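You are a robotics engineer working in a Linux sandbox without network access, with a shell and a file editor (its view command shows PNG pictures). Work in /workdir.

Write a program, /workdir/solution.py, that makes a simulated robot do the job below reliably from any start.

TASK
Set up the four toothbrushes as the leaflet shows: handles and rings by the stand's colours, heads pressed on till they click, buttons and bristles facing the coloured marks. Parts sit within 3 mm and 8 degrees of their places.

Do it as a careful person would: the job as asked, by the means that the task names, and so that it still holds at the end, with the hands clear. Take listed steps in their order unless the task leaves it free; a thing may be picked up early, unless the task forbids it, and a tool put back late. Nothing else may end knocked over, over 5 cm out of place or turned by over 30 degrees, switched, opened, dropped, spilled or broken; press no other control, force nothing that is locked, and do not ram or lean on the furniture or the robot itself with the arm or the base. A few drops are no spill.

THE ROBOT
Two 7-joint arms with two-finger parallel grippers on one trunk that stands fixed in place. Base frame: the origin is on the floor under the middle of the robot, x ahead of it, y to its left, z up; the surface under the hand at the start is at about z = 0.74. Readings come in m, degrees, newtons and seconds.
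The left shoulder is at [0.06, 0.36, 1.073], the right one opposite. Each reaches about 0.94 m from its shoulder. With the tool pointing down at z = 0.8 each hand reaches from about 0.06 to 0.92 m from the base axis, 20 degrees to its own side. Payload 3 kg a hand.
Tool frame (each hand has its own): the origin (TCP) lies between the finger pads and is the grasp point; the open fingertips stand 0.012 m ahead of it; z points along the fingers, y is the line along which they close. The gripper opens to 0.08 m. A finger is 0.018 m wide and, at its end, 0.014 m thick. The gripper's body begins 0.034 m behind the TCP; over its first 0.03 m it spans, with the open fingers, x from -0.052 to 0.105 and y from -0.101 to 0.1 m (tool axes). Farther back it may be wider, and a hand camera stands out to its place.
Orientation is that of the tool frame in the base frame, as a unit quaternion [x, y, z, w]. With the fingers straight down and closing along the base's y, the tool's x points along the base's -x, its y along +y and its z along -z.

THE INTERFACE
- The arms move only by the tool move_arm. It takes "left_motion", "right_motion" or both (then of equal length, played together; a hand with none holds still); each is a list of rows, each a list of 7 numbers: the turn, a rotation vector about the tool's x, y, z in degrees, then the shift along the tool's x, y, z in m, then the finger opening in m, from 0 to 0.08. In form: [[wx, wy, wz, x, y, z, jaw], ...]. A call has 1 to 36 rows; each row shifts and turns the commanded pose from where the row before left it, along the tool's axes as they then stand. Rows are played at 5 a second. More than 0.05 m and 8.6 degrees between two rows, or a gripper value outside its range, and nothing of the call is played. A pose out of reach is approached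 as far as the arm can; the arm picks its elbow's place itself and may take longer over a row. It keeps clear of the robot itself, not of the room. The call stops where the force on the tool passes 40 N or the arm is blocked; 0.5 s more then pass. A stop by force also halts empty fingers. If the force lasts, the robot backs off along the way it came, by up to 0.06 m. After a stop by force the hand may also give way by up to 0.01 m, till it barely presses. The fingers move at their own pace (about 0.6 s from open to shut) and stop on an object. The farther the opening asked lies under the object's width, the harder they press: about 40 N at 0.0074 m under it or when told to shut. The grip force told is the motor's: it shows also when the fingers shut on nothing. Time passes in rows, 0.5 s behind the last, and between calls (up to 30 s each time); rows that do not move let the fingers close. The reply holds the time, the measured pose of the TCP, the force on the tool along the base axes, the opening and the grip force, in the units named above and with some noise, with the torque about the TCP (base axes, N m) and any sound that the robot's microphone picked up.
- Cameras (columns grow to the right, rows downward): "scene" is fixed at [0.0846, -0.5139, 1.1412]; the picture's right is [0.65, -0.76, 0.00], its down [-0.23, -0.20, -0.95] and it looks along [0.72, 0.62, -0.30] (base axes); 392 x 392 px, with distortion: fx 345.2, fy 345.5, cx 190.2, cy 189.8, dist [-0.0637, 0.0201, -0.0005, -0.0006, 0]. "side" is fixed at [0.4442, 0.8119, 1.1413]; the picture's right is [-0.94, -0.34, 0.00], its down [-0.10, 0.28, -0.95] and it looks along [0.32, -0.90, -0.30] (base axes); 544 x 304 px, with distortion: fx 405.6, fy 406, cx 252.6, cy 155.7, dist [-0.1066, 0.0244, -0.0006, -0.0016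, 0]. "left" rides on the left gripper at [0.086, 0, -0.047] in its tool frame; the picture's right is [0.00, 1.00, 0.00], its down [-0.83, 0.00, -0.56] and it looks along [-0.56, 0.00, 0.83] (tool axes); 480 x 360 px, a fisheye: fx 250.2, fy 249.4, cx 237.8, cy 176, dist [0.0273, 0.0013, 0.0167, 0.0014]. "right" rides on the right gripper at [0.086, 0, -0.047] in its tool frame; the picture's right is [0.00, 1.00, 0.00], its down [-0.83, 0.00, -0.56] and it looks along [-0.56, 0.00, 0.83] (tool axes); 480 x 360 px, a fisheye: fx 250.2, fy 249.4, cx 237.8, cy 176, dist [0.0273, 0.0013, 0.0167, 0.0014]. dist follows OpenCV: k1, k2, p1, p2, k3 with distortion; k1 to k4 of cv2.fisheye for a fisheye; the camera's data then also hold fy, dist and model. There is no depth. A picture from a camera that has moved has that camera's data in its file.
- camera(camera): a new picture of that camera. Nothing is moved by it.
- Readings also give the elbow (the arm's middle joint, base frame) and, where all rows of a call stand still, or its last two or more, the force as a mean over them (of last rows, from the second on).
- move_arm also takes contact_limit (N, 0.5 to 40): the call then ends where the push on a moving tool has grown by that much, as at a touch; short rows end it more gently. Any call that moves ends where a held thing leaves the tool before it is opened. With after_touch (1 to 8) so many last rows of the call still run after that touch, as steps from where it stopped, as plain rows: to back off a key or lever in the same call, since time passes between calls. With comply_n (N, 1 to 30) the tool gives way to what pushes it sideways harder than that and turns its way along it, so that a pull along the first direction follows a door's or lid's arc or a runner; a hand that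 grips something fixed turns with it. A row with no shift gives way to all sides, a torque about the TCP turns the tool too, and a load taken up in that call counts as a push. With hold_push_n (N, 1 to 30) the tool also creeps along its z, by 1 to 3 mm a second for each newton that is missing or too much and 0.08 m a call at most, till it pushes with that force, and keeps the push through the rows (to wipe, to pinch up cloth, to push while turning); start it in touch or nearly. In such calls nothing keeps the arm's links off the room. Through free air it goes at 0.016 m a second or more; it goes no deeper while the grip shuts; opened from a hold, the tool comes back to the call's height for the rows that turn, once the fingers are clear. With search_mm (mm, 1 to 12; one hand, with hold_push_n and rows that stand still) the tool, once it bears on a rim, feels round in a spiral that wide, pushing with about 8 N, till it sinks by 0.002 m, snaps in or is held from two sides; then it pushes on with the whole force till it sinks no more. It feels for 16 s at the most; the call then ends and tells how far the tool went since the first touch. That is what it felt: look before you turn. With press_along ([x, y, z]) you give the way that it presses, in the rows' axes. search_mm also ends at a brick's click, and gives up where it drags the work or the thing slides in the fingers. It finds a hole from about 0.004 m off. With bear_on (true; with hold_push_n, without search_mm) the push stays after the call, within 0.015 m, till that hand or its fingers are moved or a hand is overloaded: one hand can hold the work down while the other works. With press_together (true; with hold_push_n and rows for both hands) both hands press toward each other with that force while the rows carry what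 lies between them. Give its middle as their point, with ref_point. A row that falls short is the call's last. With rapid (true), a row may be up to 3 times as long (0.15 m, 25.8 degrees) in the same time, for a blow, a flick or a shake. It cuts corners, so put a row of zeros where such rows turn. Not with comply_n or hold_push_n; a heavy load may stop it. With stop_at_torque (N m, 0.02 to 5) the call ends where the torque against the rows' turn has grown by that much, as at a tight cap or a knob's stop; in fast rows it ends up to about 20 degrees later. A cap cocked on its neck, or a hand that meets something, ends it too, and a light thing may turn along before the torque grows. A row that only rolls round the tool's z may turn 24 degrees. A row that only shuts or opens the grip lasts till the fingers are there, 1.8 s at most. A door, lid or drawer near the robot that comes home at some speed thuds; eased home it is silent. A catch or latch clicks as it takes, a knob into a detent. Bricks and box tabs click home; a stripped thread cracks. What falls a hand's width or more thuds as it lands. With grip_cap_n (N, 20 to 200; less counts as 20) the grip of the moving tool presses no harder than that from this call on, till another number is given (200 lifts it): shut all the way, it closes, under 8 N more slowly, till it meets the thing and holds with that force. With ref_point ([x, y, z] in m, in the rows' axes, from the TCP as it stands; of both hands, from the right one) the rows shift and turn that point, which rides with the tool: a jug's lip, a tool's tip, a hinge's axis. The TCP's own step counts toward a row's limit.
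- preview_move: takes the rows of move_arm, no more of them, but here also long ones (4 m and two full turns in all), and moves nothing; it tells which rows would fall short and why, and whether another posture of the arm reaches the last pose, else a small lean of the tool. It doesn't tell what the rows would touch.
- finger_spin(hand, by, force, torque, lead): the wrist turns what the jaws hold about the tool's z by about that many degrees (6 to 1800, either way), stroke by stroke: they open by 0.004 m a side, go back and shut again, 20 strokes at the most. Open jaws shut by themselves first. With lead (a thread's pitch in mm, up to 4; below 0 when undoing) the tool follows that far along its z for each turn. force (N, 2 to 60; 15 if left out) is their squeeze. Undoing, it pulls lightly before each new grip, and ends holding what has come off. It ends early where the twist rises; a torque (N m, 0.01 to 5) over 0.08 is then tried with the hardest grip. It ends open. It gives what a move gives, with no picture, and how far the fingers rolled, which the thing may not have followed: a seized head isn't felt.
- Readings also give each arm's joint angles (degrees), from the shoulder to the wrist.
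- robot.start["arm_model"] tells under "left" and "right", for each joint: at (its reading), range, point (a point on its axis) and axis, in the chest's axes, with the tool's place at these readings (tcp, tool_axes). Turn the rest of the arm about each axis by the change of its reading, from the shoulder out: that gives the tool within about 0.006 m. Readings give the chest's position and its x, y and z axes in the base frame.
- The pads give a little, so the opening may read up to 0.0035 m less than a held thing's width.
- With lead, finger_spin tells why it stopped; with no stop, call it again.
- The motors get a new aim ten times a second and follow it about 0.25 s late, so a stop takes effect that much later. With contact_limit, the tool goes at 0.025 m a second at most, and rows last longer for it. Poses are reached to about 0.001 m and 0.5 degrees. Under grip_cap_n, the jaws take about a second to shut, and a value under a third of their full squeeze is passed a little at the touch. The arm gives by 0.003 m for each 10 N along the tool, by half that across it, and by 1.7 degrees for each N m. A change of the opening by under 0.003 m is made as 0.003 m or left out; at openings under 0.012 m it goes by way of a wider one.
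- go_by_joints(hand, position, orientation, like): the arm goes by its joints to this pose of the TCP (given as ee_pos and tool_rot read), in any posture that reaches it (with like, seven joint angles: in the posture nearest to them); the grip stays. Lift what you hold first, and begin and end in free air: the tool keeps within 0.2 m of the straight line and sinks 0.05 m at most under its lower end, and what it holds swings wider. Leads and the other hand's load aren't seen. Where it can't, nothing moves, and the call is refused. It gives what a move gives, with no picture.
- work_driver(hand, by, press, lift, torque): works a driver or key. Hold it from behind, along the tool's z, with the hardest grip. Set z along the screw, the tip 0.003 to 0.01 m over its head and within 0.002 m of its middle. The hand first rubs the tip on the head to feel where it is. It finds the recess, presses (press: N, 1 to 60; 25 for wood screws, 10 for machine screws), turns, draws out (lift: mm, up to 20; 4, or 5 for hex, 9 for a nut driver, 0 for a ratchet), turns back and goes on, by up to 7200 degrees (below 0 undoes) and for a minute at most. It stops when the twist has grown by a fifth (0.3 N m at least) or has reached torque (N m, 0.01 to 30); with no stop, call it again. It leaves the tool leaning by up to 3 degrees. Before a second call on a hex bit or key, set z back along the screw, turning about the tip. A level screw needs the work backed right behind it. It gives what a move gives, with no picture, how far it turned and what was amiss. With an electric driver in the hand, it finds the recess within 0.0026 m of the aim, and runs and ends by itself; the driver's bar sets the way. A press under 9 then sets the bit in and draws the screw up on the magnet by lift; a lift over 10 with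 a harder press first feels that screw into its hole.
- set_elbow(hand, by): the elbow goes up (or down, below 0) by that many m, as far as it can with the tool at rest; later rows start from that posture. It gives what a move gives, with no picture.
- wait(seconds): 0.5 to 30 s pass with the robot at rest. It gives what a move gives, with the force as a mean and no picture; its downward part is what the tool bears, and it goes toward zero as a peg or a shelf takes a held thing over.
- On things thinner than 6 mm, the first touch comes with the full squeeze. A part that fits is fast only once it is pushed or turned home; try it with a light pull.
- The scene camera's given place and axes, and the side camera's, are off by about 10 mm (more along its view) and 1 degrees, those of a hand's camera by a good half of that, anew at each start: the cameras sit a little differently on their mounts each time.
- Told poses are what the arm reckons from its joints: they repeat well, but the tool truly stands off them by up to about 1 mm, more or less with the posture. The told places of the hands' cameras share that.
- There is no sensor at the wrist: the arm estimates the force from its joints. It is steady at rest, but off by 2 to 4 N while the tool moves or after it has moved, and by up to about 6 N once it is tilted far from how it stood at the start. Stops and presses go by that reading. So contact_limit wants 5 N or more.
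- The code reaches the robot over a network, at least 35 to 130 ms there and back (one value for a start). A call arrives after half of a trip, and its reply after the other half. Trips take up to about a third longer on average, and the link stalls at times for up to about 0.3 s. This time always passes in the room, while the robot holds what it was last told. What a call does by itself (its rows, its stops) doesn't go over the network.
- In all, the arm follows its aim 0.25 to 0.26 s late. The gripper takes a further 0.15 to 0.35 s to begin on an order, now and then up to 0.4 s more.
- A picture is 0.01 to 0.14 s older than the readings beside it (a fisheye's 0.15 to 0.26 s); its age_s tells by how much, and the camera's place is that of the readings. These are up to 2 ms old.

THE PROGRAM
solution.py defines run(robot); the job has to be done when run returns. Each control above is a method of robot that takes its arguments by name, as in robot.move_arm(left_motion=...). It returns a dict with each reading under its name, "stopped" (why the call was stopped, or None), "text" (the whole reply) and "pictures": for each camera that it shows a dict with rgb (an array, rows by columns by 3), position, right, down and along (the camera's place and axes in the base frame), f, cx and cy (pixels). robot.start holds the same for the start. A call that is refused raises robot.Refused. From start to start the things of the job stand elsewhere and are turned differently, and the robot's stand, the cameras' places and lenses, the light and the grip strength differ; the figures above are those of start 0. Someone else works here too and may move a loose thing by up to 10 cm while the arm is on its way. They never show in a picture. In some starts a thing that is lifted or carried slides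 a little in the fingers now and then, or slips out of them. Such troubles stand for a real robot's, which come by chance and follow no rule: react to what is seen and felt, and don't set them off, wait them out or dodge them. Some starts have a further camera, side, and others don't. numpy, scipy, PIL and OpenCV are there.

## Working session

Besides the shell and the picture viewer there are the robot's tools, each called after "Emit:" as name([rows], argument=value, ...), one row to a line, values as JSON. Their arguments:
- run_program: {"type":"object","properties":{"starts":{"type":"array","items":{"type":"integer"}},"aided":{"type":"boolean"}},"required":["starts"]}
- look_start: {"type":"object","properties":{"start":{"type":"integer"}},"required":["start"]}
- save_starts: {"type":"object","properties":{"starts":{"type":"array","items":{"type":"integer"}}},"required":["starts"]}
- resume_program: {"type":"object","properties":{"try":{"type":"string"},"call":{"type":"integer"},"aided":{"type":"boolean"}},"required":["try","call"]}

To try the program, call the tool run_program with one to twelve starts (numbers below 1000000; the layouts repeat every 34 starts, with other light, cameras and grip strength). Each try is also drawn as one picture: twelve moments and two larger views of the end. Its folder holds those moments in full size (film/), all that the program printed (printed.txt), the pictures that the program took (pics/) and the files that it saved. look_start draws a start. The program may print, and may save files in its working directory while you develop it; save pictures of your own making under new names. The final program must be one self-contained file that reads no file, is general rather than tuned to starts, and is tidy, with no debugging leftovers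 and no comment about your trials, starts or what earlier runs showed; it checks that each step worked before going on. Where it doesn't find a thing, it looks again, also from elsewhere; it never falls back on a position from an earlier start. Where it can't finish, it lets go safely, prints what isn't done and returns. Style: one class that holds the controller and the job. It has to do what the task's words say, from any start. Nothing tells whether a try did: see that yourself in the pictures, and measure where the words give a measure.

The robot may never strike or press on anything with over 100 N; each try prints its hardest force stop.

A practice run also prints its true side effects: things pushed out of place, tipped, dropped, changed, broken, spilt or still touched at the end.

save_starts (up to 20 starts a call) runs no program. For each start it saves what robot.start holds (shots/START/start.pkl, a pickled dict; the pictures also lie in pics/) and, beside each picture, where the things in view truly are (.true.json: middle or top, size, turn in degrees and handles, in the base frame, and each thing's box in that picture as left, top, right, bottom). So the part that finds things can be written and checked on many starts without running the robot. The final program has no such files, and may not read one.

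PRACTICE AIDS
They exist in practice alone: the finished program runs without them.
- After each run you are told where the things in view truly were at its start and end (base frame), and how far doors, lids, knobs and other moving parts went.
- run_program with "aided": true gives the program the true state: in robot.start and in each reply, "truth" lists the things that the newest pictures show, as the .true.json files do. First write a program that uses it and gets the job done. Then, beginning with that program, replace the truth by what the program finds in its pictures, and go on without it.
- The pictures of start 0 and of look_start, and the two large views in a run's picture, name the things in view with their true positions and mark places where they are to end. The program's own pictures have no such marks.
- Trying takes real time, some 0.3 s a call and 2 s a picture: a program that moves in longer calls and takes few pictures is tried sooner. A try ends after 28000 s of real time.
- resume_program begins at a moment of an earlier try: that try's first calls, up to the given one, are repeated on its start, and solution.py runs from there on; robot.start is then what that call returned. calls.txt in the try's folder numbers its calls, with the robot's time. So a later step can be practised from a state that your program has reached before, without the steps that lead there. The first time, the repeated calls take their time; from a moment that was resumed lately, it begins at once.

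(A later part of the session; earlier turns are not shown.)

```bash
cd /workdir && ls runs/014_start204 && cut -c1-170 runs/014_start204/dev.txt | head -230
```

```text
calls.txt
dev.txt
film
film.png
log.pkl
pics
printed.txt
solution.py
  34 mount left 6 31.240720734197353 0.9852575475665383
  70 mount right 6 35.95235179167114 0.9701411491681099
  70   13 locate blue handle 3 0.74 [0.681 0.165 0.74] sup 0.74 paint 0.74 hd 4 up 1.00
  70     button 231 0.42
  70   13 locate green handle 3 0.76 [0.697 0.306 0.74] sup 0.76 paint 0.71 hd -2 up 1.00
  70     button 144 0.37
  70   13 locate pink handle 3 0.65 [0.752 0.385 0.74] sup 0.65 paint 0.55 hd -0 up 1.00
  70     button 192 0.32
  70   13 locate orange handle 3 0.79 [0.753 0.312 0.74] sup 0.79 paint 0.62 hd -0 up 1.00
  70     button 141 0.42
  83   15 locate blue ring 6 0.80 [0.695 -0.274 0.764] sup 0.80 paint 0.51 hd 0 up 1.00
  83   15 locate green ring 6 0.74 [0.713 -0.176 0.764] sup 0.74 paint 0.75 hd 0 up 1.00
  83   15 locate pink ring 6 0.70 [0.686 -0.324 0.764] sup 0.70 paint 0.79 hd 0 up 1.00
  83   15 locate orange ring 6 0.78 [0.704 -0.225 0.764] sup 0.78 paint 0.50 hd 0 up 1.00
  83   15 locate blue head 36 0.76 [0.741 -0.334 0.754] sup 0.76 paint 0.84 hd -162 up 1.00
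  83   15 locate green head 36 0.75 [0.768 -0.186 0.754] sup 0.75 paint 0.72 hd 152 up 1.00
  83   15 locate pink head 36 0.74 [0.75 -0.285 0.754] sup 0.74 paint 0.60 hd 170 up 1.00
  83   15 locate orange head 24 0.71 [0.759 -0.235 0.754] sup 0.71 paint 0.58 hd -174 up 1.00
  83 SURVEY 
  83 MOVE green handle left tilt 40 az -29 h 0.1330 turn 39 seat  [0.697 0.306 0.74]
 100   16 examine sup 0.80 d [0.7 0.5 0.0] rot  err [0.5 0.4 -0.5] yaw+2 
 102   17 examine sup 0.83 d [-0.2 -0.2 0.0] rot  err [0.4 0.2 -0.5] yaw+2 
 111   18 examine sup 0.80 d [-0.1 0.1 0.0] rot  err [0.3 0.3 -0.5] yaw+2 
 113    shut z 0.8735 F [-0.7 -0.8 2.9] w 0.0245 q [-38 38 35 126 -33 -10 -190]
 116   19 hold sup 0.84 d [0.2 0.7 -0.3] rot  err [-0.1 0.3 -0.2] yaw+2 
 133   20 hold sup 0.86 d [0.1 0.0 -0.1] rot  err [-0.1 -0.0 0.4] yaw+2 
 133   20 well ('sup 0.98' [0.3 -0.0 0.4])
 135   21 hold sup 0.88 d [-0.1 -0.2 -0.0] rot  err [0.2 0.3 0.3] yaw+2 
 142    down [0.0 0.0 0.0] -0.4 z 0.882 F [-1.1 -0.2 0.8] w 0.0245 q [50 50 -33 95 -9 9 -128]
 146   22 examine sup 0.84 d [0.2 -0.3 0.0] rot  err [-0.0 -0.2 -0.1] yaw+2 
 146 MOVE blue handle left tilt 40 az 21 h 0.1330 turn -56 seat  [0.681 0.165 0.74]
 152   23 examine sup 0.90 d [0.7 -0.4 0.0] rot  err [0.4 0.5 -0.5] yaw-1 
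 154   24 examine sup 0.84 d [-0.0 0.1 0.0] rot  err [0.4 0.6 -0.5] yaw-1 
 162   25 examine sup 0.84 d [-0.3 -0.0 0.0] rot  err [0.1 0.6 -0.5] yaw-1 
 165    shut z 0.8737 F [-1.8 -0.5 0.5] w 0.0248 q [69 43 -51 124 -6 1 -119]
 168   26 hold sup 0.80 d [-1.6 0.8 0.7] rot [0.4 0.6 0.0] err [0.1 0.1 0.6] yaw-1 TILT 1 
 178   27 hold sup 0.81 d [0.8 -0.4 -0.2] rot  err [0.4 0.7 -0.3] yaw-0 TILT 1 
 178   27 well ('sup 0.98' [0.3 0.1 -0.4])
 181   28 hold sup 0.83 d [-0.3 0.2 0.1] rot  err [-0.2 0.6 -0.1] yaw-0 
 187    down [0.0 0.0 0.0] -0.3 z 0.8809 F [-0.6 -1.6 2.2] w 0.0248 q [-13 48 30 101 -29 1 -186]
 191   29 examine sup 0.82 d [0.1 1.0 0.0] rot  err [0.2 0.2 -0.5] yaw-1 
 191 MOVE pink handle left tilt 40 az -15 h 0.1330 turn 0 spare  [0.752 0.385 0.74]
 197   30 examine sup 0.92 d [0.9 0.3 0.0] rot  err [0.2 0.3 -0.5] yaw+0 
 199   31 examine sup 0.82 d [0.0 0.1 0.0] rot  err [0.2 0.5 -0.5] yaw+0 
 207   32 examine sup 0.87 d [-0.2 -0.1 0.0] rot  err [-0.0 0.4 -0.5] yaw+0 
 209    shut z 0.8725 F [-0.8 0.1 0.7] w 0.025 q [-30 39 24 117 -21 -10 -188]
 212   33 hold sup 0.84 d [0.5 0.6 -0.6] rot [0.2 -0.3 -0.0] err [-0.0 0.2 -0.5] yaw+0 
 222   34 hold sup 0.82 d [-0.1 0.1 0.2] rot  err [-0.3 0.1 0.4] yaw+1 
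 231   35 examine sup 0.81 d [-1.2 0.1 0.0] rot  err [0.6 0.5 -0.5] yaw+0 
 231 MOVE pink handle right tilt 40 az 56 h 0.1330 turn -16 seat  [0.668 -0.009 0.74]
 240   36 examine sup 0.79 d [-0.9 0.5 0.0] rot  err [-0.3 1.0 -0.5] yaw+0 
 242   37 examine sup 0.84 d [0.2 -0.2 0.0] rot  err [-0.1 0.8 -0.5] yaw+0 
 250   38 examine sup 0.71 d [0.1 0.2 0.0] rot  err [0.0 0.9 -0.5] yaw+0 
 253    shut z 0.873 F [1.8 -1.3 -1.2] w 0.025 q [-12 46 38 113 -36 -2 -190]
 256   39 hold sup 0.75 d [-0.1 -0.3 -0.2] rot  err [-0.5 0.9 0.3] yaw+0 
 260   40 hold sup 0.80 d [-0.3 0.0 -0.1] rot  err [-0.5 0.1 -0.5] yaw+0 
 260   40 well ('sup 0.98' [-1.3 0.0 0.0])
 262   41 hold sup 0.85 d [0.2 -0.2 -0.1] rot  err [-0.3 0.1 -0.9] yaw+0 
 269    down [0.0 0.0 0.0] -0.4 z 0.881 F [0.3 -1.2 -1.6] w 0.025 q [11 53 19 86 -14 5 -188]
 273   42 examine sup 0.78 d [0.3 0.9 0.0] rot  err [-0.9 0.2 -0.4] yaw-0 
 273 MOVE orange handle left tilt 40 az -25 h 0.1330 turn 39 seat  [0.753 0.312 0.74]
 280   43 examine sup 0.84 d [0.6 0.4 0.0] rot  err [0.5 0.6 -0.5] yaw+1 
 283   44 examine sup 0.85 d [0.1 -0.1 0.0] rot  err [0.6 0.5 -0.5] yaw+1 
 291   45 examine sup 0.88 d [0.0 0.2 0.0] rot  err [0.6 0.8 -0.5] yaw+1 
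 293    shut z 0.8732 F [-1.3 -0.5 2.9] w 0.025 q [-32 42 31 115 -34 -7 -184]
 296   46 hold sup 0.84 d [0.4 0.6 -0.3] rot  err [0.2 0.7 0.1] yaw+1 TILT 1 
 307   47 hold sup 0.87 d [-0.4 0.4 0.0] rot  err [-0.4 0.3 0.3] yaw+0 
 307   47 well ('sup 0.98' [1.3 -0.3 0.6])
 310   48 hold sup 0.87 d [0.2 -0.4 -0.0] rot  err [-0.0 0.5 0.4] yaw+0 
 316    down [0.0 0.0 0.0] -0.3 z 0.8818 F [-1.3 -0.7 -0.6] w 0.025 q [53 59 -32 75 -11 26 -115]
 320   49 examine sup 0.79 d [0.1 0.7 0.0] rot  err [0.1 -0.3 0.1] yaw+1 
 330   51 locate blue handle 1 0.81 [0.785 0.138 0.748] sup 0.81 paint 0.72 hd -179 up 1.00
 330     button 183 0.60
 330   51 locate green handle 1 0.79 [0.786 0.079 0.748] sup 0.79 paint 0.61 hd 178 up 1.00
 330     button 177 0.50
 330   51 locate pink handle 1 0.76 [0.785 0.022 0.748] sup 0.76 paint 0.78 hd -180 up 1.00
 330     button 180 0.40
 330   51 locate orange handle 1 0.79 [0.785 -0.036 0.748] sup 0.79 paint 0.50 hd 179 up 1.00
 330     button 180 0.60
 330 INSPECT bha:[-0.7 1.0 -0.5]/1 gha:[-0.5 -0.3 -0.7]/-2 pha:[-0.6 0.8 -1.0]/0 oha:[-0.5 0.8 -0.8]/-1
 330 MOVE orange ring right tilt 30 az -10 h 0.0110 turn 30 seat  [0.704 -0.225 0.764]
 344   52 examine sup 0.91 d [0.7 -0.1 0.0] rot  err [0.6 0.4 0.0] 
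 347   53 examine sup 0.73 d [-0.2 0.4 0.0] rot  err [0.5 0.8 0.0] 
 354   54 examine sup 0.60 d [0.2 0.0 0.0] rot  err [0.7 0.8 0.0] 
 356    shut z 0.7749 F [0.6 -0.4 -0.4] w 0.0163 q [34 46 -21 117 0 -7 -148]
 359   55 hold sup 0.70 d [-0.1 0.1 0.2] rot [0.3 1.5 0.0] err [0.2 0.2 0.1] 
 362   56 hold sup 0.77 d [0.0 0.1 0.4] rot [-0.4 0.5 0.0] err [-0.0 0.5 1.1] TILT 2 
 362   56 host sup 0.65 d [0.0 0.5 0.0] rot  err [-0.5 0.3 -0.6] yaw+0 
 364   57 hold sup 0.74 d [-0.1 -0.1 -0.4] rot  err [-0.3 0.0 0.3] TILT 2 
 370    down [0.0 0.0 0.0] 4.2 z 0.9108 F [1.5 -0.8 -2.0] w 0.0163 q [24 43 0 91 -6 14 -171]
 374   58 examine sup 0.68 d [0.2 -0.6 0.0] rot  err [-0.3 0.6 -0.1] 
 374 MOVE green ring left tilt 30 az -30 h 0.0110 turn 15 seat  [0.713 -0.176 0.764]
 383   59 examine sup 0.93 d [0.7 0.2 0.0] rot  err [-0.1 -0.3 0.0] 
 386   60 examine sup 0.83 d [-0.2 -0.4 0.0] rot  err [-0.2 -0.7 0.0] 
 393   61 examine sup 0.62 d [0.1 0.1 0.0] rot  err [-0.2 -0.6 0.0] 
 395    shut z 0.7746 F [-1.1 -0.2 0.8] w 0.016 q [42 70 -5 62 -5 19 -164]
 398   62 hold sup 0.74 d [-0.1 -0.0 0.4] rot [0.9 1.3 -0.0] err [0.1 0.5 0.2] 
 402   63 hold sup 0.78 d [-0.1 0.0 -0.1] rot [0.4 0.4 -0.0] err [0.1 -0.1 0.2] TILT 2 
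 402   63 host sup 0.80 d [0.8 0.1 0.0] rot  err [0.4 -0.2 -0.5] yaw-0 
 404   64 hold sup 0.77 d [0.0 0.1 -0.0] rot  err [0.0 0.5 0.8] TILT 2 
 411    down [0.0 0.0 0.0] 5.3 z 0.9115 F [-1.3 -0.4 1.3] w 0.016 q [23 41 -2 95 -7 12 -167]
 415   65 examine sup 0.74 d [-0.2 -0.3 0.0] rot  err [0.2 0.5 -0.0] 
 415 MOVE blue ring right tilt 30 az -25 h 0.0110 turn 35 seat  [0.695 -0.274 0.764]
 423   66 examine sup 0.94 d [0.2 -0.3 0.0] rot  err [0.1 0.3 0.0] 
 425   67 examine sup 0.81 d [0.7 -0.1 0.0] rot  err [0.8 0.3 0.0] 
 432   68 examine sup 0.64 d [-0.1 0.1 0.0] rot  err [0.7 0.4 0.0] 
 434    shut z 0.7751 F [0.5 0.0 0.8] w 0.016 q [40 46 -31 119 -4 -3 -129]
 437   69 hold sup 0.76 d [-0.4 0.1 0.0] rot [1.0 2.0 -0.0] err [-0.6 0.2 -0.1] 
 443   70 hold sup 0.77 d [-0.2 -0.0 -0.2] rot [-0.1 0.4 -0.0] err [-0.5 -0.2 -0.0] TILT 2 
 443   70 host sup 0.70 d [0.3 0.3 0.0] rot  err [-0.3 0.2 -0.3] yaw+0 
 445   71 hold sup 0.79 d [-0.0 0.0 -0.0] rot  err [0.0 0.1 -0.2] TILT 3 
 451    down [0.0 0.0 0.0] 3.2 z 0.9107 F [-0.4 -2.2 4.4] w 0.016 q [42 65 -11 51 -9 36 -144]
 456   72 examine sup 0.74 d [0.1 -0.3 0.0] rot  err [-0.1 -0.1 0.2] 
 456 MOVE pink ring right tilt 30 az -25 h 0.0110 turn 35 seat  [0.686 -0.324 0.764]
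 462   73 examine sup 0.92 d [0.5 -0.1 0.0] rot  err [0.4 0.0 0.0] 
 464   74 examine sup 0.62 d [-0.1 -0.3 0.0] rot  err [0.2 -0.3 0.0] 
 471   75 examine sup 0.64 d [0.7 0.4 0.0] rot  err [1.0 0.2 0.0] 
 472    shut z 0.7744 F [0.2 0.1 -0.3] w 0.016 q [34 44 -28 123 2 -7 -140]
 475   76 hold sup 0.68 d [-0.3 0.1 0.4] rot [0.8 1.7 0.0] err [0.2 -0.3 0.3] 
 480   77 hold sup 0.78 d [-0.3 0.0 -0.4] rot [-0.1 0.5 -0.0] err [0.1 0.6 0.5] TILT 2 
 480   77 host sup 0.67 d [-0.1 0.5 0.0] rot  err [-0.7 0.3 -0.8] yaw-0 
 484   78 hold sup 0.76 d [-0.0 -0.0 -0.0] rot  err [-0.4 0.5 -0.4] TILT 2 
 490    down [0.0 0.0 0.0] 4.6 z 0.9107 F [0.3 -0.6 -0.4] w 0.016 q [38 49 -12 81 -6 21 -152]
 494   79 examine sup 0.71 d [0.1 0.0 0.0] rot  err [0.4 0.3 -0.3] 
 507   81 locate blue handle 1 0.86 [0.786 0.138 0.747] sup 0.86 paint 0.69 hd -179 up 1.00
 507     button 180 0.59
 507   81 locate green handle 1 0.80 [0.786 0.079 0.747] sup 0.80 paint 0.62 hd 177 up 1.00
 507     button 180 0.51
 507   81 locate pink handle 1 0.82 [0.786 0.021 0.747] sup 0.82 paint 0.80 hd 180 up 1.00
 507     button 180 0.40
 507   81 locate orange handle 1 0.88 [0.786 -0.036 0.747] sup 0.88 paint 0.48 hd 179 up 1.00
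 507     button 180 0.58
 507   81 locate blue ring 2 0.80 [0.786 0.138 0.896] sup 0.80 paint 0.71 hd 35 up 1.00
 507   81 locate green ring 2 0.70 [0.786 0.078 0.895] sup 0.70 paint 0.61 hd 15 up 1.00
 507   81 locate pink ring 2 0.72 [0.786 0.022 0.895] sup 0.72 paint 0.74 hd 35 up 1.00
 507   81 locate orange ring 2 0.43 [0.786 -0.037 0.896] sup 0.78 paint 0.22 hd 180 up 1.00
 507   81 locate orange ring 6 0.00
 507   81 locate orange ring 54 0.00
 507 TROUBLE the orange ring does not show in its place
 556   89 locate blue handle 1 0.86 [0.786 0.138 0.748] sup 0.86 paint 0.75 hd -179 up 1.00
 556     button 180 0.62
 556   89 locate green handle 1 0.84 [0.786 0.079 0.747] sup 0.84 paint 0.64 hd 178 up 1.00
 556     button 177 0.52
 556   89 locate pink handle 1 0.85 [0.785 0.022 0.747] sup 0.85 paint 0.83 hd 179 up 1.00
 556     button 180 0.40
 556   89 locate orange handle 1 0.87 [0.785 -0.036 0.748] sup 0.87 paint 0.52 hd 179 up 1.00
 556     button 180 0.61
 572   91 locate blue ring 2 0.81 [0.786 0.138 0.896] sup 0.81 paint 0.68 hd 180 up 1.00
 572   91 locate green ring 2 0.73 [0.786 0.079 0.896] sup 0.73 paint 0.67 hd 15 up 1.00
 572   91 locate pink ring 2 0.75 [0.785 0.022 0.896] sup 0.75 paint 0.78 hd 180 up 1.00
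 572   91 locate orange ring 2 0.52 [0.786 -0.037 0.896] sup 0.75 paint 0.28 hd 30 up 1.00
 572   91 locate orange head 2 0.78 [0.741 -0.334 0.754] sup 0.78 paint 0.74 hd -162 up 1.00
 572   91 locate blue head 2 0.78 [0.768 -0.186 0.754] sup 0.78 paint 0.76 hd 151 up 1.00
 572   91 locate pink head 2 0.70 [0.75 -0.285 0.754] sup 0.70 paint 0.58 hd 170 up 1.00
 572   91 locate green head 2 0.72 [0.759 -0.235 0.754] sup 0.72 paint 0.58 hd -175 up 1.00
 572 SURVEY bha:[-0.0 1.6 -1.0]/2 gha:[0.5 0.2 -1.5]/-2 pha:[0.1 1.2 -1.1]/-1 oha:[0.4 1.3 -0.9]/-1 bri:[0.2 0.0 0.5]/0 gri:[0.2 0.0 0.4]/-0 pri:[-0.3 0.7 0.5]/0 ori:[0.1
 585   93 locate blue handle 1 0.87 [0.786 0.138 0.748] sup 0.87 paint 0.71 hd -179 up 1.00
 585     button 183 0.61
 585   93 locate green handle 1 0.80 [0.786 0.078 0.747] sup 0.80 paint 0.61 hd 177 up 1.00
 585     button 177 0.50
 585   93 locate pink handle 1 0.83 [0.786 0.022 0.747] sup 0.83 paint 0.82 hd 179 up 1.00
 585     button 180 0.41
 585   93 locate orange handle 1 0.89 [0.786 -0.036 0.747] sup 0.89 paint 0.49 hd 179 up 1.00
 585     button 177 0.61
 585   93 locate blue ring 2 0.79 [0.786 0.138 0.896] sup 0.79 paint 0.65 hd 180 up 1.00
 585   93 locate green ring 2 0.71 [0.786 0.078 0.895] sup 0.71 paint 0.63 hd 180 up 1.00
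 585   93 locate pink ring 2 0.75 [0.786 0.022 0.896] sup 0.75 paint 0.80 hd 180 up 1.00
 585   93 locate orange ring 2 0.46 [0.785 -0.037 0.896] sup 0.74 paint 0.25 hd 180 up 1.00
 585   93 locate orange ring 6 0.00
 585   93 locate orange ring 54 0.00
 585 TROUBLE the orange ring does not show in its place
 635   101 locate blue handle 1 0.86 [0.786 0.138 0.747] sup 0.86 paint 0.74 hd -180 up 1.00
 635     button 180 0.62
 635   101 locate green handle 1 0.85 [0.786 0.079 0.747] sup 0.85 paint 0.63 hd 179 up 1.00
 635     button 180 0.52
 635   101 locate pink handle 1 0.86 [0.786 0.021 0.747] sup 0.86 paint 0.84 hd 179 up 1.00
 635     button 180 0.41
 635   101 locate orange handle 1 0.86 [0.786 -0.036 0.748] sup 0.86 paint 0.50 hd 179 up 1.00
 635     button 177 0.60
 650   103 locate blue ring 2 0.79 [0.786 0.138 0.896] sup 0.79 paint 0.69 hd 180 up 1.00
 650   103 locate green ring 2 0.69 [0.786 0.079 0.895] sup 0.69 paint 0.62 hd 180 up 1.00
 650   103 locate pink ring 2 0.70 [0.786 0.022 0.896] sup 0.70 paint 0.73 hd 180 up 1.00
 650   103 locate orange ring 2 0.51 [0.786 -0.037 0.896] sup 0.72 paint 0.28 hd 180 up 1.00
 650   103 locate orange head 2 0.78 [0.741 -0.334 0.754] sup 0.78 paint 0.75 hd -161 up 1.00
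 650   103 locate blue head 2 0.79 [0.768 -0.186 0.754] sup 0.79 paint 0.78 hd 150 up 1.00
 650   103 locate pink head 2 0.76 [0.751 -0.285 0.754] sup 0.76 paint 0.55 hd 171 up 1.00
 650   103 locate green head 2 0.74 [0.759 -0.235 0.754] sup 0.74 paint 0.48 hd -175 up 1.00
 650 SURVEY bha:[0.1 1.6 -1.2]/1 gha:[0.8 0.1 -1.7]/-1 pha:[0.6 1.0 -1.6]/-0 oha:[0.7 1.1 -1.0]/-1 bri:[0.2 -0.0 0.5]/0 gri:[0.1 0.0 0.6]/0 pri:[0.2 0.7 0.8]/0 ori:[-0.1 
 663   105 locate blue handle 1 0.88 [0.786 0.138 0.747] sup 0.88 paint 0.70 hd -179 up 1.00
 663     button 183 0.61
 663   105 locate green handle 1 0.81 [0.786 0.078 0.747] sup 0.81 paint 0.63 hd 178 up 1.00
 663     button 180 0.50
 663   105 locate pink handle 1 0.83 [0.786 0.022 0.747] sup 0.83 paint 0.79 hd 179 up 1.00
 663     button 180 0.41
 663   105 locate orange handle 1 0.87 [0.786 -0.036 0.747] sup 0.87 paint 0.50 hd 179 up 1.00
 663     button 180 0.61
 663   105 locate blue ring 2 0.75 [0.786 0.138 0.896] sup 0.75 paint 0.73 hd 180 up 1.00
 663   105 locate green ring 2 0.73 [0.786 0.078 0.895] sup 0.73 paint 0.67 hd 180 up 1.00
 663   105 locate pink ring 2 0.78 [0.786 0.022 0.896] sup 0.78 paint 0.78 hd 180 up 1.00
 663   105 locate orange ring 2 0.44 [0.785 -0.037 0.896] sup 0.78 paint 0.23 hd 180 up 1.00
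 663   105 locate orange ring 6 0.00
 663   105 locate orange ring 54 0.00
 663 TROUBLE the orange ring does not show in its place
 711   113 locate blue handle 1 0.85 [0.786 0.138 0.748] sup 0.85 paint 0.74 hd -179 up 1.00
 711     button 180 0.62
 711   113 locate green handle 1 0.85 [0.786 0.079 0.747] sup 0.85 paint 0.64 hd 178 up 1.00
 711     button 177 0.52
 711   113 locate pink handle 1 0.81 [0.786 0.022 0.747] sup 0.81 paint 0.83 hd 179 up 1.00
 711     button 180 0.41
 711   113 locate orange handle 1 0.87 [0.786 -0.037 0.748] sup 0.87 paint 0.51 hd 178 up 1.00
 711     button 180 0.60
 726   115 locate blue ring 2 0.70 [0.786 0.138 0.896] sup 0.70 paint 0.71 hd 180 up 1.00
 726   115 locate green ring 2 0.75 [0.786 0.078 0.896] sup 0.75 paint 0.59 hd 180 up 1.00
 726   115 locate pink ring 2 0.72 [0.786 0.022 0.896] sup 0.72 paint 0.76 hd 180 up 1.00
 726   115 locate orange ring 2 0.47 [0.785 -0.037 0.896] sup 0.76 paint 0.25 hd 180 up 1.00
 726   115 locate orange ring 6 0.00
 726   115 locate orange ring 54 0.00
 731   116 locate orange ring 1 0.47 [0.785 -0.037 0.896] sup 0.76 paint 0.25 hd 180 up 1.00
 731   116 locate orange ring 6 0.26 [0.95 0.028 0.74] sup 0.43 paint 0.25 hd 0 up 1.00
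 731   116 locate orange ring 54 0.30 [0.955 0.019 0.749] sup 0.42 paint 0.28 hd 99 up -0.01
 737   116 locate orange ring 1 0.47 [0.785 -0.037 0.896] sup 0.76 paint 0.25 hd 180 up 1.00
 737   116 locate orange ring 6 0.26 [0.95 0.028 0.74] sup 0.43 paint 0.25 hd 0 up 1.00
 737   116 locate orange ring 54 0.30 [0.955 0.019 0.749] sup 0.42 paint 0.28 hd 99 up -0.01
 737   116 locate orange head 2 0.76 [0.741 -0.334 0.754] sup 0.76 paint 0.80 hd -160 up 1.00
 737   116 locate blue head 2 0.77 [0.768 -0.186 0.754] sup 0.77 paint 0.72 hd 151 up 1.00
 737   116 locate pink head 2 0.76 [0.75 -0.285 0.754] sup 0.76 paint 0.48 hd 171 up 1.00
 737   116 locate green head 2 0.77 [0.759 -0.235 0.754] sup 0.77 paint 0.53 hd -176 up 1.00
 804   128 locate blue handle 1 0.84 [0.786 0.138 0.747] sup 0.84 paint 0.70 hd -179 up 1.00
 804     button 180 0.62
 804   128 locate green handle 1 0.82 [0.786 0.079 0.747] sup 0.82 paint 0.62 hd 178 up 1.00
```

View /workdir/runs/014_start204/film.png

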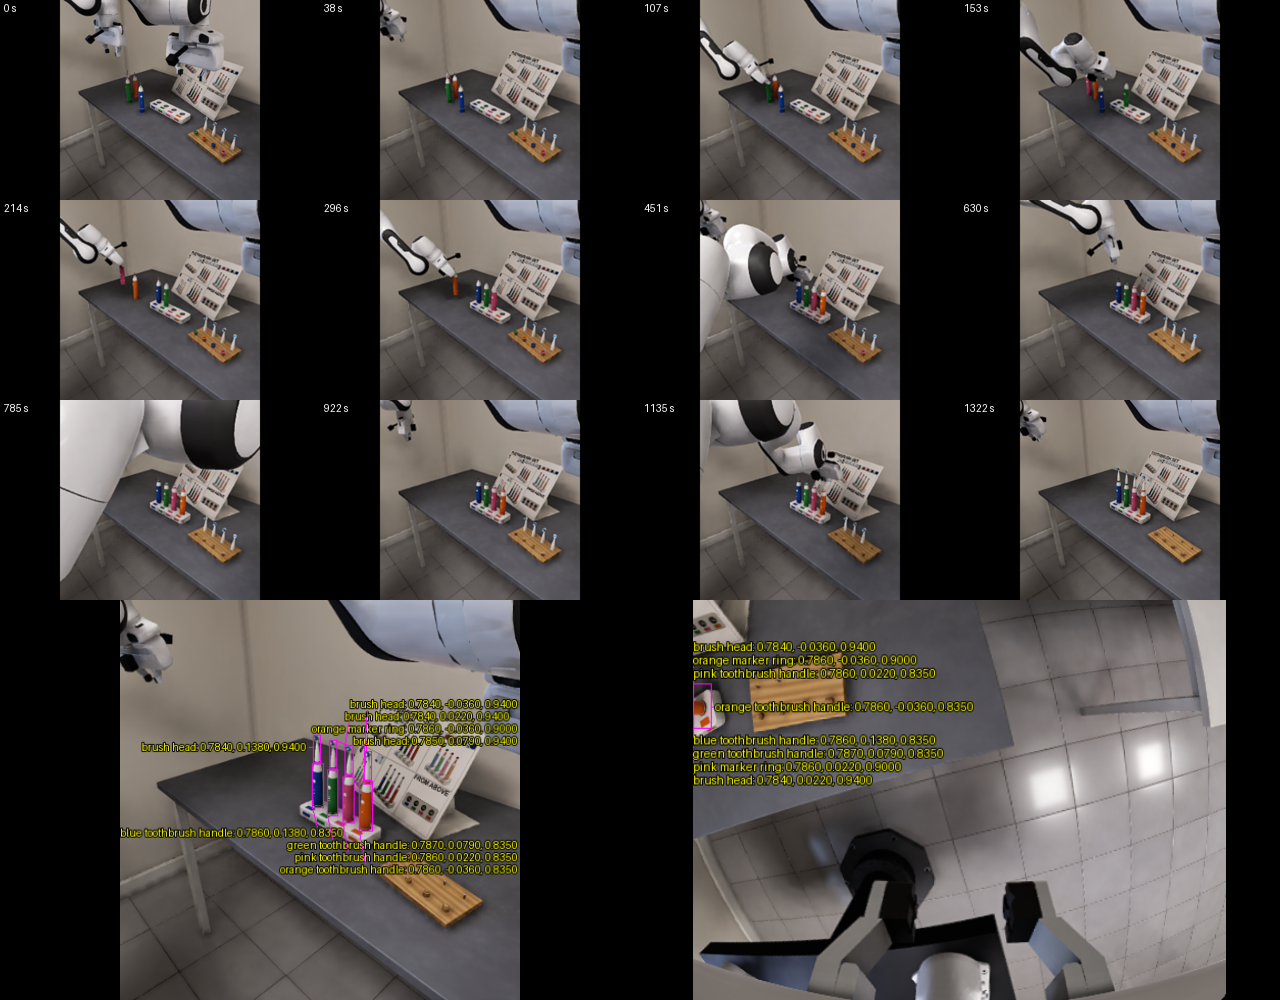

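```bash
cd /workdir && cut -c1-150 runs/014_start204/dev.txt | awk '$1>=1090' | grep -v button | tail -75; echo ======; cut -c1-150 runs/014_start205/dev.txt | grep -A7 "MOVE.*ring" | head -50
```

```text
1092 MOVE orange head right tilt 30 az 25 h 0.0510 turn -19 seat  [0.741 -0.334 0.754]
1106   170 examine sup 0.87 d [0.2 0.6 0.0] rot [0.0 0.0 0.6] err [-0.2 0.9 0.3] yaw-0 
1108   171 examine sup 0.77 d [0.1 -0.1 0.0] rot [0.0 0.0 1.1] err [-0.1 0.8 0.3] yaw+1 
1116   172 examine sup 0.67 d [0.1 0.1 0.0] rot [0.0 0.0 -0.9] err [0.0 1.0 0.3] yaw-0 
1117    shut z 0.8057 F [-0.8 -1.6 0.1] w 0.0083 q [-28 46 26 112 -32 1 -186]
1120   173 hold sup 0.79 d [-0.4 -0.2 -0.0] rot [-0.2 -0.2 0.4] err [-0.4 0.6 -0.3] yaw+0 
1127   174 hold sup 0.74 d [0.2 0.1 -0.0] rot [0.3 -0.1 0.5] err [-0.0 -0.1 -0.5] yaw+1 
1127   174 host sup 0.63 d [0.2 0.3 -0.6] rot  err [-0.5 -0.4 -0.3] 
1127   174 host sup 0.67 d [-0.1 0.3 0.0] rot  err [-0.6 -0.1 0.2] yaw-0 
1129   175 hold sup 0.82 d [-0.2 0.1 -0.2] rot [0.1 0.0 -0.7] err [-0.6 -0.3 -0.7] yaw+0 
1135    down [0.0 0.0 0.0] 5.5 z 0.9611 F [0.5 -1.2 -0.5] w 0.0083 q [34 40 -11 88 -10 26 -150]
1138    press 14 z 0.9597 F [-0.5 -1.4 14.1] w 0.0083
1141    !! heard: snap
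1141    press 20 z 0.9553 F [0.5 -1.6 19.4] w 0.008
1144    eased z 0.9554 F [0.7 0.3 4.9] w 0.0083
1148   176 examine sup 0.73 d [0.6 0.2 0.0] rot [0.0 0.0 -0.4] err [0.3 0.1 -0.0] yaw-0 
1148 MOVE blue head left tilt 40 az -35 h 0.0510 turn 30 seat  [0.768 -0.186 0.754]
1160   177 examine sup 0.89 d [0.6 -0.2 0.0] rot  err [0.3 -0.3 0.3] yaw+0 
1162   178 examine sup 0.79 d [-0.2 -0.1 0.0] rot [0.0 0.0 -1.0] err [0.1 -0.4 0.3] yaw-1 
1170   179 examine sup 0.85 d [0.0 -0.0 0.0] rot [0.0 0.0 0.5] err [0.1 -0.4 0.3] yaw-0 
1171    shut z 0.805 F [-1.1 -1.6 1.0] w 0.0085 q [38 81 0 41 -5 18 -173]
1174   180 hold sup 0.89 d [-0.2 -0.2 0.7] rot [-0.2 0.6 0.4] err [-0.0 -0.2 1.1] yaw+0 TILT 1 
1179   181 hold sup 0.87 d [0.1 -0.1 -0.1] rot  err [0.5 0.1 0.5] yaw-0 
1179   181 host sup 0.94 d [0.1 -0.1 -0.4] rot  err [0.1 0.0 -0.4] 
1179   181 host sup 0.75 d [0.4 0.1 0.0] rot  err [0.1 0.1 0.1] yaw+0 
1182   182 hold sup 0.85 d [-0.1 -0.1 0.1] rot  err [0.4 0.4 0.6] yaw+0 
1188    down [0.0 0.0 0.0] 6.9 z 0.9608 F [-1.5 -0.5 1.2] w 0.0085 q [35 35 -20 105 -3 3 -160]
1191    press 14 z 0.9594 F [-1.0 -0.9 13.7] w 0.0085
1193    !! heard: snap
1193    press 20 z 0.9551 F [-1.7 -0.2 20.2] w 0.0085
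1196    eased z 0.955 F [-1.5 -1.2 3.9] w 0.0085
1201   183 examine sup 0.81 d [0.1 -0.0 0.0] rot [0.0 0.0 1.8] err [-0.4 0.1 -0.1] yaw+1 
1201 MOVE green head right tilt 20 az 40 h 0.0510 turn -5 seat  [0.759 -0.235 0.754]
1209   184 examine sup 0.88 d [0.3 0.7 0.0] rot [0.0 0.0 -0.5] err [-0.1 1.2 0.3] yaw-0 
1212   185 examine sup 0.67 d [-0.4 -0.1 0.0] rot [0.0 0.0 1.2] err [-0.4 1.1 0.3] yaw+1 
1219   186 examine sup 0.70 d [0.0 -0.1 0.0] rot [0.0 0.0 -0.6] err [-0.4 1.0 0.3] yaw+0 
1221    shut z 0.8046 F [-0.2 -1.3 -0.4] w 0.0083 q [-24 52 34 99 -34 22 -194]
1224   187 hold sup 0.76 d [-0.6 -0.1 -0.5] rot  err [-1.1 -0.2 -0.1] yaw+1 
1231   188 hold sup 0.72 d [0.4 0.0 -0.0] rot [0.1 -0.3 -0.1] err [-0.2 -0.3 0.0] yaw+1 
1231   188 host sup 0.80 d [-0.6 0.2 -0.1] rot  err [-0.3 0.7 -0.9] 
1231   188 host sup 0.49 d [-0.4 0.4 0.0] rot  err [-0.3 -0.1 -0.4] yaw+0 
1234   189 hold sup 0.77 d [-0.1 -0.2 0.1] rot [-0.3 0.2 -0.1] err [-0.1 -0.5 -0.7] yaw+1 
1240    down [0.0 0.0 0.0] 6.0 z 0.9602 F [-1.0 -1.1 -0.2] w 0.0083 q [28 56 5 55 -3 49 -184]
1243    press 14 z 0.9584 F [-2.0 -1.5 13.5] w 0.0083
1245    !! heard: snap
1245    press 20 z 0.9546 F [-0.7 -1.1 19.9] w 0.0083
1249    eased z 0.9543 F [-0.6 -1.3 4.9] w 0.0083
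1253   190 examine sup 0.73 d [0.6 0.0 0.0] rot [0.0 0.0 -1.1] err [-0.4 -0.0 -0.6] yaw+1 
1253 MOVE pink head right tilt 30 az -10 h 0.0510 turn 9 seat  [0.75 -0.285 0.754]
1259   191 examine sup 0.86 d [0.3 0.3 0.0] rot [0.0 0.0 -0.8] err [-0.0 -0.1 0.3] yaw-0 
1261   192 examine sup 0.79 d [-0.2 0.0 0.0] rot  err [-0.3 -0.1 0.3] yaw-0 
1269   193 examine sup 0.66 d [0.0 0.2 0.0] rot  err [-0.2 0.1 0.3] yaw-0 
1270    shut z 0.8048 F [1.0 -1.5 -1.5] w 0.0085 q [23 44 -16 111 0 -1 -157]
1273   194 hold sup 0.84 d [-0.2 0.0 -0.1] rot  err [-0.2 0.5 -0.5] yaw-0 
1278   195 hold sup 0.69 d [0.2 -0.0 0.4] rot [0.0 0.0 -1.4] err [-0.2 0.5 0.4] yaw-2 
1278   195 host sup 0.79 d [-0.1 0.4 -0.9] rot  err [0.5 0.4 -1.0] 
1278   195 host sup 0.64 d [-0.4 0.5 0.0] rot  err [-0.6 0.1 -0.5] yaw+0 
1281   196 hold sup 0.78 d [-0.2 0.0 -0.7] rot [0.0 -0.3 1.4] err [-0.2 0.3 -0.9] yaw-0 
1287    down [0.0 0.0 0.0] 6.5 z 0.9608 F [-0.2 -1.7 -0.8] w 0.0085 q [39 46 -13 77 -10 33 -142]
1290    press 14 z 0.9593 F [-0.6 -2.3 13.9] w 0.0085
1292    !! heard: snap
1292    press 20 z 0.9547 F [-1.3 -2.3 20.7] w 0.0085
1296    eased z 0.9547 F [0.0 -1.6 4.3] w 0.0085
1300   197 examine sup 0.73 d [-0.3 -0.1 0.0] rot  err [-0.7 -0.0 -0.7] yaw-0 
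1314   199 locate blue handle 1 0.88 [0.786 0.138 0.748] sup 0.88 paint 0.73 hd -178 up 1.00
1314   199 locate green handle 1 0.85 [0.787 0.079 0.747] sup 0.85 paint 0.63 hd 178 up 1.00
1314   199 locate pink handle 1 0.84 [0.786 0.022 0.747] sup 0.84 paint 0.83 hd -180 up 1.00
1314   199 locate orange handle 1 0.90 [0.786 -0.036 0.747] sup 0.90 paint 0.50 hd 179 up 1.00
1314   199 locate blue ring 2 0.69 [0.786 0.138 0.897] sup 0.77 paint 0.36 hd 180 up 1.00
1314   199 locate green ring 2 0.62 [0.787 0.079 0.897] sup 0.79 paint 0.31 hd 180 up 1.00
1314   199 locate pink ring 2 0.66 [0.786 0.022 0.897] sup 0.66 paint 0.42 hd 180 up 1.00
1314   199 locate orange ring 2 0.47 [0.787 -0.037 0.896] sup 0.78 paint 0.24 hd 180 up 1.00
1314   199 locate orange ring 6 0.00
1314   199 locate orange ring 54 0.00
1314 TROUBLE the orange ring does not show in its place
======
 292 MOVE green ring left tilt 40 az -40 h 0.0110 turn 25 seat  [0.642 -0.265 0.764]
 306   49 examine sup 0.85 d [-0.6 -0.2 0.0] rot  err [-0.7 -0.8 0.0] 
 308   50 examine sup 0.80 d [0.2 -0.1 0.0] rot  err [-0.5 -0.9 0.0] 
 315   51 examine sup 0.68 d [0.3 -0.1 0.0] rot  err [-0.2 -1.0 0.0] 
 317    shut z 0.7752 F [-2.7 1.4 -2.3] w 0.0164 q [52 72 -8 64 -4 5 -164]
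 320   52 hold sup 0.71 d [-0.2 0.3 0.4] rot [0.8 1.4 0.0] err [-0.7 0.2 0.5] 
 324   53 hold sup 0.83 d [-0.4 0.1 -1.1] rot [0.3 1.0 0.0] err [-0.9 -0.7 -0.7] TILT 2 
 324   53 host sup 0.71 d [0.1 0.3 0.0] rot  err [-0.5 -0.7 -1.3] yaw+1 
--
 335 MOVE pink ring right tilt 20 az 25 h 0.0100 turn -10 seat  [0.622 -0.413 0.764]
 343   56 examine sup 0.80 d [0.5 0.2 0.0] rot  err [-0.2 0.2 0.0] 
 346   57 examine sup 0.77 d [0.0 -0.3 0.0] rot  err [-0.2 -0.2 0.0] 
 353   58 examine sup 0.63 d [0.3 0.5 0.0] rot  err [0.1 0.3 0.0] 
 354    shut z 0.7744 F [-0.1 -2.8 2.4] w 0.0161 q [-40 39 25 129 -43 2 -184]
 358   59 hold sup 0.79 d [0.0 -0.2 0.5] rot [-0.8 2.5 -0.0] err [0.4 0.6 -0.0] 
 364   60 hold sup 0.76 d [-0.4 0.1 -0.5] rot [-0.4 1.1 -0.0] err [-0.6 -0.6 0.0] TILT 3 
 364   60 host sup 0.82 d [0.5 0.7 0.0] rot  err [-0.1 -0.3 -0.9] yaw+2 
--
 376 MOVE orange ring right tilt 30 az -35 h 0.0110 turn 50 seat  [0.636 -0.311 0.763]
 382   63 examine sup 0.38 d [-0.3 -0.3 0.3] rot  err [-0.6 -0.8 -5.2] 
 384   64 examine sup 0.44 d [0.6 1.8 -0.0] rot [1.0 0.0 -2.5] err [-0.2 1.0 -5.3] 
 390 TROUBLE something is in the way of the ring
 442   72 locate blue handle 1 0.79 [0.785 0.036 0.747] sup 0.79 paint 0.66 hd -178 up 1.00
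 442     button 180 0.58
 442   72 locate green handle 1 0.81 [0.785 -0.023 0.747] sup 0.81 paint 0.58 hd -178 up 1.00
 442     button 180 0.49
--
 451 MOVE orange ring right tilt 30 az -35 h 0.0110 turn 50 seat  [0.636 -0.31 0.763]
 456   74 examine sup 0.55 d [-0.4 1.5 0.4] rot [0.1 -0.0 3.0] err [-0.6 1.1 -4.7] 
 458   75 examine sup 0.46 d [-0.4 -0.5 -0.2] rot  err [-1.1 0.6 -4.9] 
 464 TROUBLE something is in the way of the ring
 517   83 locate blue handle 1 0.79 [0.785 0.036 0.747] sup 0.79 paint 0.67 hd -178 up 1.00
 517     button 183 0.57
 517   83 locate green handle 1 0.82 [0.785 -0.023 0.747] sup 0.82 paint 0.57 hd -179 up 1.00
 517     button 180 0.48
--
 525 MOVE orange ring right tilt 30 az -35 h 0.0110 turn 50 seat  [0.636 -0.311 0.764]
 531   85 examine sup 0.57 d [-0.5 1.7 0.3] rot [-0.4 0.0 1.6] err [-0.6 0.8 -4.4] 
 533   86 examine sup 0.54 d [-2.1 -1.2 0.3] rot [2.7 -0.0 -7.1] err [-3.2 -0.3 -4.3] 
 539 TROUBLE something is in the way of the ring
 593   94 locate blue handle 1 0.79 [0.785 0.036 0.747] sup 0.79 paint 0.69 hd -178 up 1.00
 593     button 183 0.57
 593   94 locate green handle 1 0.82 [0.785 -0.023 0.747] sup 0.82 paint 0.58 hd -179 up 1.00
 593     button 180 0.49
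--
 602 MOVE orange ring right tilt 30 az -35 h 0.0110 turn 50 seat  [0.635 -0.308 0.764]
 607   96 examine sup 0.42 d [-0.3 -1.2 0.1] rot [-1.8 0.2 -2.9] err [-0.5 0.4 -3.8] 
 610   97 examine sup 0.48 d [1.2 -1.5 0.1] rot [0.5 -0.0 -2.7] err [0.5 -1.1 -3.7] 
 615 TROUBLE something is in the way of the ring
 666   105 locate blue handle 1 0.81 [0.785 0.036 0.747] sup 0.81 paint 0.66 hd -178 up 1.00
```

```bash
cd /workdir && cat src/tj.py src/tl.py src/tl2.py src/t_col.py dv.py; grep -n "locate orange ring" runs/014_start205/dev.txt | head -5; ls shots | head -50 | tr '\n' ' '; ls runs | tr '\n' ' '
```

```text
import sys,time,pickle,glob; sys.path.insert(0,'/workdir')
exec(''.join(open('/workdir/src/'+f).read()+'\n' for f in ('a_head.py','a_see.py','b_motion.py','c_plan.py','d_look.py','e_job.py')))
from dv import load
from mont import mont
from lay import start,truth
np.set_printoptions(suppress=True,linewidth=200,precision=4,legacy='1.25')
exec(open('/workdir/src/tl.py').read().split("precision=4)\n")[1])
class Off(ToothbrushJob):
    verbose=0
    def __init__(s): super().__init__(Record(start=start(0))); s.notes={}
    def look_at(s,*a): return []
    def note(s,tag,part,*a):
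        if tag=='locate':
            fit,fits=a; far=[f.score for f in fits if f.score and (np.linalg.norm(f.foot-fit.foot)>.008)]
            s.notes.setdefault(id(part),[]).append(f"{fit.score:.2f}({getattr(fit,'paint',0):.2f})/{max(far,default=0):.2f}")
        if tag=='button': s.notes[id(part)].append(f'b{a[1]:.2f}')
def errs(J,T):
    out=[]
    for p in J.parts:
        if p.foot is None: out.append(f'{p.colour} {p.kind} MISSING {J.notes.get(id(p))}'); continue
        c=[tpose(t) for t in T if tpose(t)[0]==p.kind and (p.kind=='head' or p.colour in t['name'])]; c=min(c,key=lambda x:np.linalg.norm(x[1]-p.foot))
        out.append(f"{p.colour[0]}{p.kind[:2]} {np.linalg.norm(p.foot-c[1])*1e3:.1f}"+(f" {wrap(heading(p.axes[:,0])-heading(c[2][:,0])):+.0f}d" if p.kind!='ring' else '')+' '+' '.join(J.notes.get(id(p),[])))
    return out
def setup(run):
    L=load(run); J=Off(); views(L,J.mount); V={h:[e['v'] for e in L if e['cam']==h and e['tag']=='survey'] for h in HANDS}
    J.stand=max(filter(None,map(find_stand,J.sights(V['left'][:3]))),key=lambda s:s.support)
    for h in HANDS: J.calibrate(h,V[h][:7])
    return L,J,V
import sys,time,pickle,glob; sys.path.insert(0,'/workdir')
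exec(''.join(open('/workdir/src/'+f).read() for f in ('a_head.py','a_see.py')))
from dv import load
from mont import mont
from functools import partial
np.set_printoptions(suppress=True,linewidth=200,precision=4)
def tpose(t):
    n=t['name']; A=yawed(t['yaw']-90); c=np.array(t['centre'])
    if 'stand' in n: return 'stand',np.r_[c[:2],.77],A
    if 'board' in n: return 'board',np.r_[c[:2],.754],A
    if 'leaf' in n: return 'leaf',c,A
    k='handle' if 'handle' in n else 'ring' if 'ring' in n else 'head'
    return k,np.r_[c[:2],t['foot_top_z'][0]]-(A[:,0]*.0017 if k=='head' else 0),A
def views(L,M):
    for e in L:
        if e['cam'] in HANDS: e['v']=make_view(e['pic'],e['now'][e['cam']+'_ee_pos'],e['now'][e['cam']+'_width'],M[e['cam']])
def calibrate(V,top,axes):
    obs=[]
    for v in V:
        f=fit_model([(v,open_sight(v,np.zeros((0,4)),np.zeros((0,4))))],stand_edges,top,axes,freedoms((.007,.007,.007),(1,1,1)))
        f=f and fit_model([(v,open_sight(v,np.zeros((0,4)),np.zeros((0,4))))],stand_edges,f.origin,f.axes,freedoms((.002,.002,.01),(3,3,1)))
        if f and f.support>.6: obs.append((v,f))
    t,A,chi,sup=fit_mount(V[0].mount,obs,top,axes)
    return len(obs),np.r_[V[0].mount,t-top,np.radians(wrap(heading(A[:,0])-180))],(round(chi,1),round(sup,2))
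def getrun(run,cache=True):
    L=load(run); M={h:np.zeros(6) for h in HANDS}; views(L,M)
    st=[tpose(t) for e in L[:12] for t in e['truth'] if 'stand' in t['name']][0]
    for h in HANDS:
        out=calibrate([e['v'] for e in L if e['cam']==h and e['tag']=='cal'],st[1],st[2]); print(run,h,out[0],(out[1]*1e3).round(1),out[2])
    return L
def crop(v,model,o,A,mask=None,size=320,floor=0,pad=10,gain=None,fixed=None):
    mask=open_sight(v,np.zeros((0,4)),np.zeros((0,4))) if mask is None else mask
    P,u,n,w=seen_edges(v,mask,model,o,A,floor)
    if not len(u): return np.zeros((size,size,3),np.uint8)
    c=(u.min(0)+u.max(0))/2; r=(u.max(0)-u.min(0)).max()/2+pad
    if fixed is not None: c=project(v,o+A@fixed[0]); r=fixed[1]
    k=size/2/r
    im=cv2.warpAffine(v.image,np.array([[k,0,size/2-k*c[0]],[0,k,size/2-k*c[1]]]),(size,size),flags=cv2.INTER_CUBIC)
    im=np.clip(255*(np.maximum(im,0)/np.percentile(im,99))**.7,0,255).astype(np.uint8)[...,::-1].copy()
    mk=cv2.warpAffine(mask,np.array([[k,0,size/2-k*c[0]],[0,k,size/2-k*c[1]]]),(size,size)); im[(mk>.3)&(mk<.7)]=(255,255,0)
    for q in (u-c)*k+size/2: cv2.circle(im,tuple((q*16).round().astype(int).tolist()),16,(0,0,255),-1,cv2.LINE_AA,4)
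    return im
from tl import *
import os
def cached(run):
    L=load(run); fn=f'/workdir/v/{run}.mount.pkl'
    if not os.path.exists(fn):
        L=getrun(run); pickle.dump({h:next(e['v'].mount for e in L if e['cam']==h) for h in HANDS},open(fn,'wb')); return L
    views(L,pickle.load(open(fn,'rb'))); return L
def named(e,name,near=None):
    c=[tpose(t) for t in e['truth'] if name in t['name']]
    return min(c,key=lambda x:np.linalg.norm((x[1]-(e['v'].p if near is None else near))[:2]))
import sys; sys.path.insert(0,'/workdir')
exec(open('/workdir/src/a_head.py').read())
from dv import load
import glob,json,pickle,geo
L=load('012_start3'); D=[]
for e in L:
    if e['cam']=='right':
        p=e['pic']; A=np.array([p['right'],p['down'],p['along']]); R=A.T@CAMERA_AXES; Q=Rotation.from_quat(e['now']['right_tool_rot']).as_matrix()
        D.append(np.r_[((p['position']-e['now']['right_ee_pos'])@R)*1e3,Rotation.from_matrix(Q.T@R).as_rotvec()*1e3])
print(np.mean(D,0).round(2),np.std(D,0).round(2))
# colour statistics
S={}
for f in sorted(glob.glob('/workdir/shots/*/start.pkl')):
    st=pickle.load(open(f,'rb'))
    for c in HANDS:
        p=st['pictures'][c]; im=cv2.GaussianBlur(p['rgb'].astype(np.float32),(0,0),.6)
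        lc=np.log(im+3); wb=np.median((lc-lc.mean(2,keepdims=True)).reshape(-1,3),0); S.setdefault('wb',[]).append(np.r_[wb*100])
        hsv=cv2.cvtColor((im/np.exp(wb)/255).astype(np.float32),cv2.COLOR_RGB2HSV)
        for t in json.load(open(f.replace('start.pkl',f'pics/000_{c}.true.json')))['things']:
            if 'box' not in t: continue
            n=t['name']; l,tp,r,b=t['box']
            if l<0 or tp<0 or r>479 or b>250 or 'leaf' in n or 'stand' in n: continue
            q=hsv[tp:b+1,l:r+1].reshape(-1,3)
            rng={'blue':(180,260),'green':(70,170),'pink':(290,359),'orange':(0,45),'brush head':(170,260),'brush head board':(0,60)}[n if 'brush head' in n else n.split()[0]]
            q=q[(q[:,0]>rng[0])&(q[:,0]<rng[1])&(q[:,1]>.3)]
            if len(q)<10: continue
            if 'board' not in n: q=q[q[:,1]>=np.percentile(q[:,1],80 if 'orange m' in n else 40)]
            S.setdefault(n,[]).append(np.median(q,0)*[1,100,100])
for n,v in S.items(): print(n,len(v),[np.percentile(np.array(v)[:,k],[0,10,50,90,100]).round().astype(int).tolist() for k in range(3)])
import pickle,cv2,sys,glob,numpy as np
from mont import mont
def load(run):
    L=pickle.load(open(glob.glob(f'/workdir/runs/{run}*/log.pkl')[0] if not run.endswith('pkl') else run,'rb'))
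    for e in L: e['pic']['rgb']=cv2.imdecode(e['pic']['png'],1)
    return L
if __name__=='__main__':
    L=load(sys.argv[1]); sel=sys.argv[2]
    idx=eval(sel) if sel[0] in '[r(' and sel[:2]!='ri' and sel[:3]!='rel' else [i for i,e in enumerate(L) if sel in e['tag']]
    mont([L[i]['pic']['rgb'][...,::-1].copy() for i in idx],int(sys.argv[3]),'v/a.png',float(sys.argv[4]),labels=[f"{i} {L[i]['tag']}" for i in idx]); print(len(L))
14:  79   14 locate orange ring 6 0.29 [0.631 -0.313 0.754] sup 0.69 paint 0.17 hd 0 up 1.00
15:  79   14 locate orange ring 54 0.67 [0.636 -0.31 0.763] sup 0.68 paint 0.39 hd -84 up -0.03
120: 451   73 locate orange ring 2 0.62 [0.636 -0.308 0.763] sup 0.62 paint 0.42 hd -89 up -0.07
141: 525   84 locate orange ring 2 0.61 [0.636 -0.311 0.764] sup 0.65 paint 0.38 hd -91 up -0.08
162: 602   95 locate orange ring 2 0.61 [0.635 -0.31 0.764] sup 0.61 paint 0.40 hd -91 up -0.13
0 1 10 11 114 119 12 13 14 15 16 17 18 19 2 20 21 22 23 24 25 26 27 28 29 3 30 31 32 33 34 37 4 40 46 49 5 51 56 6 63 64 68 7 74 8 80 85 9 003_start0 004_start0 005_start0 006_start0 007_start0 008_start0 008_start11 008_start5 011_start0 012_start0 012_start3 012_start6 013_start1 013_start10 013_start12 013_start13 013_start14 013_start2 013_start4 013_start7 013_start8 013_start9 014_start204 014_start205 
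```

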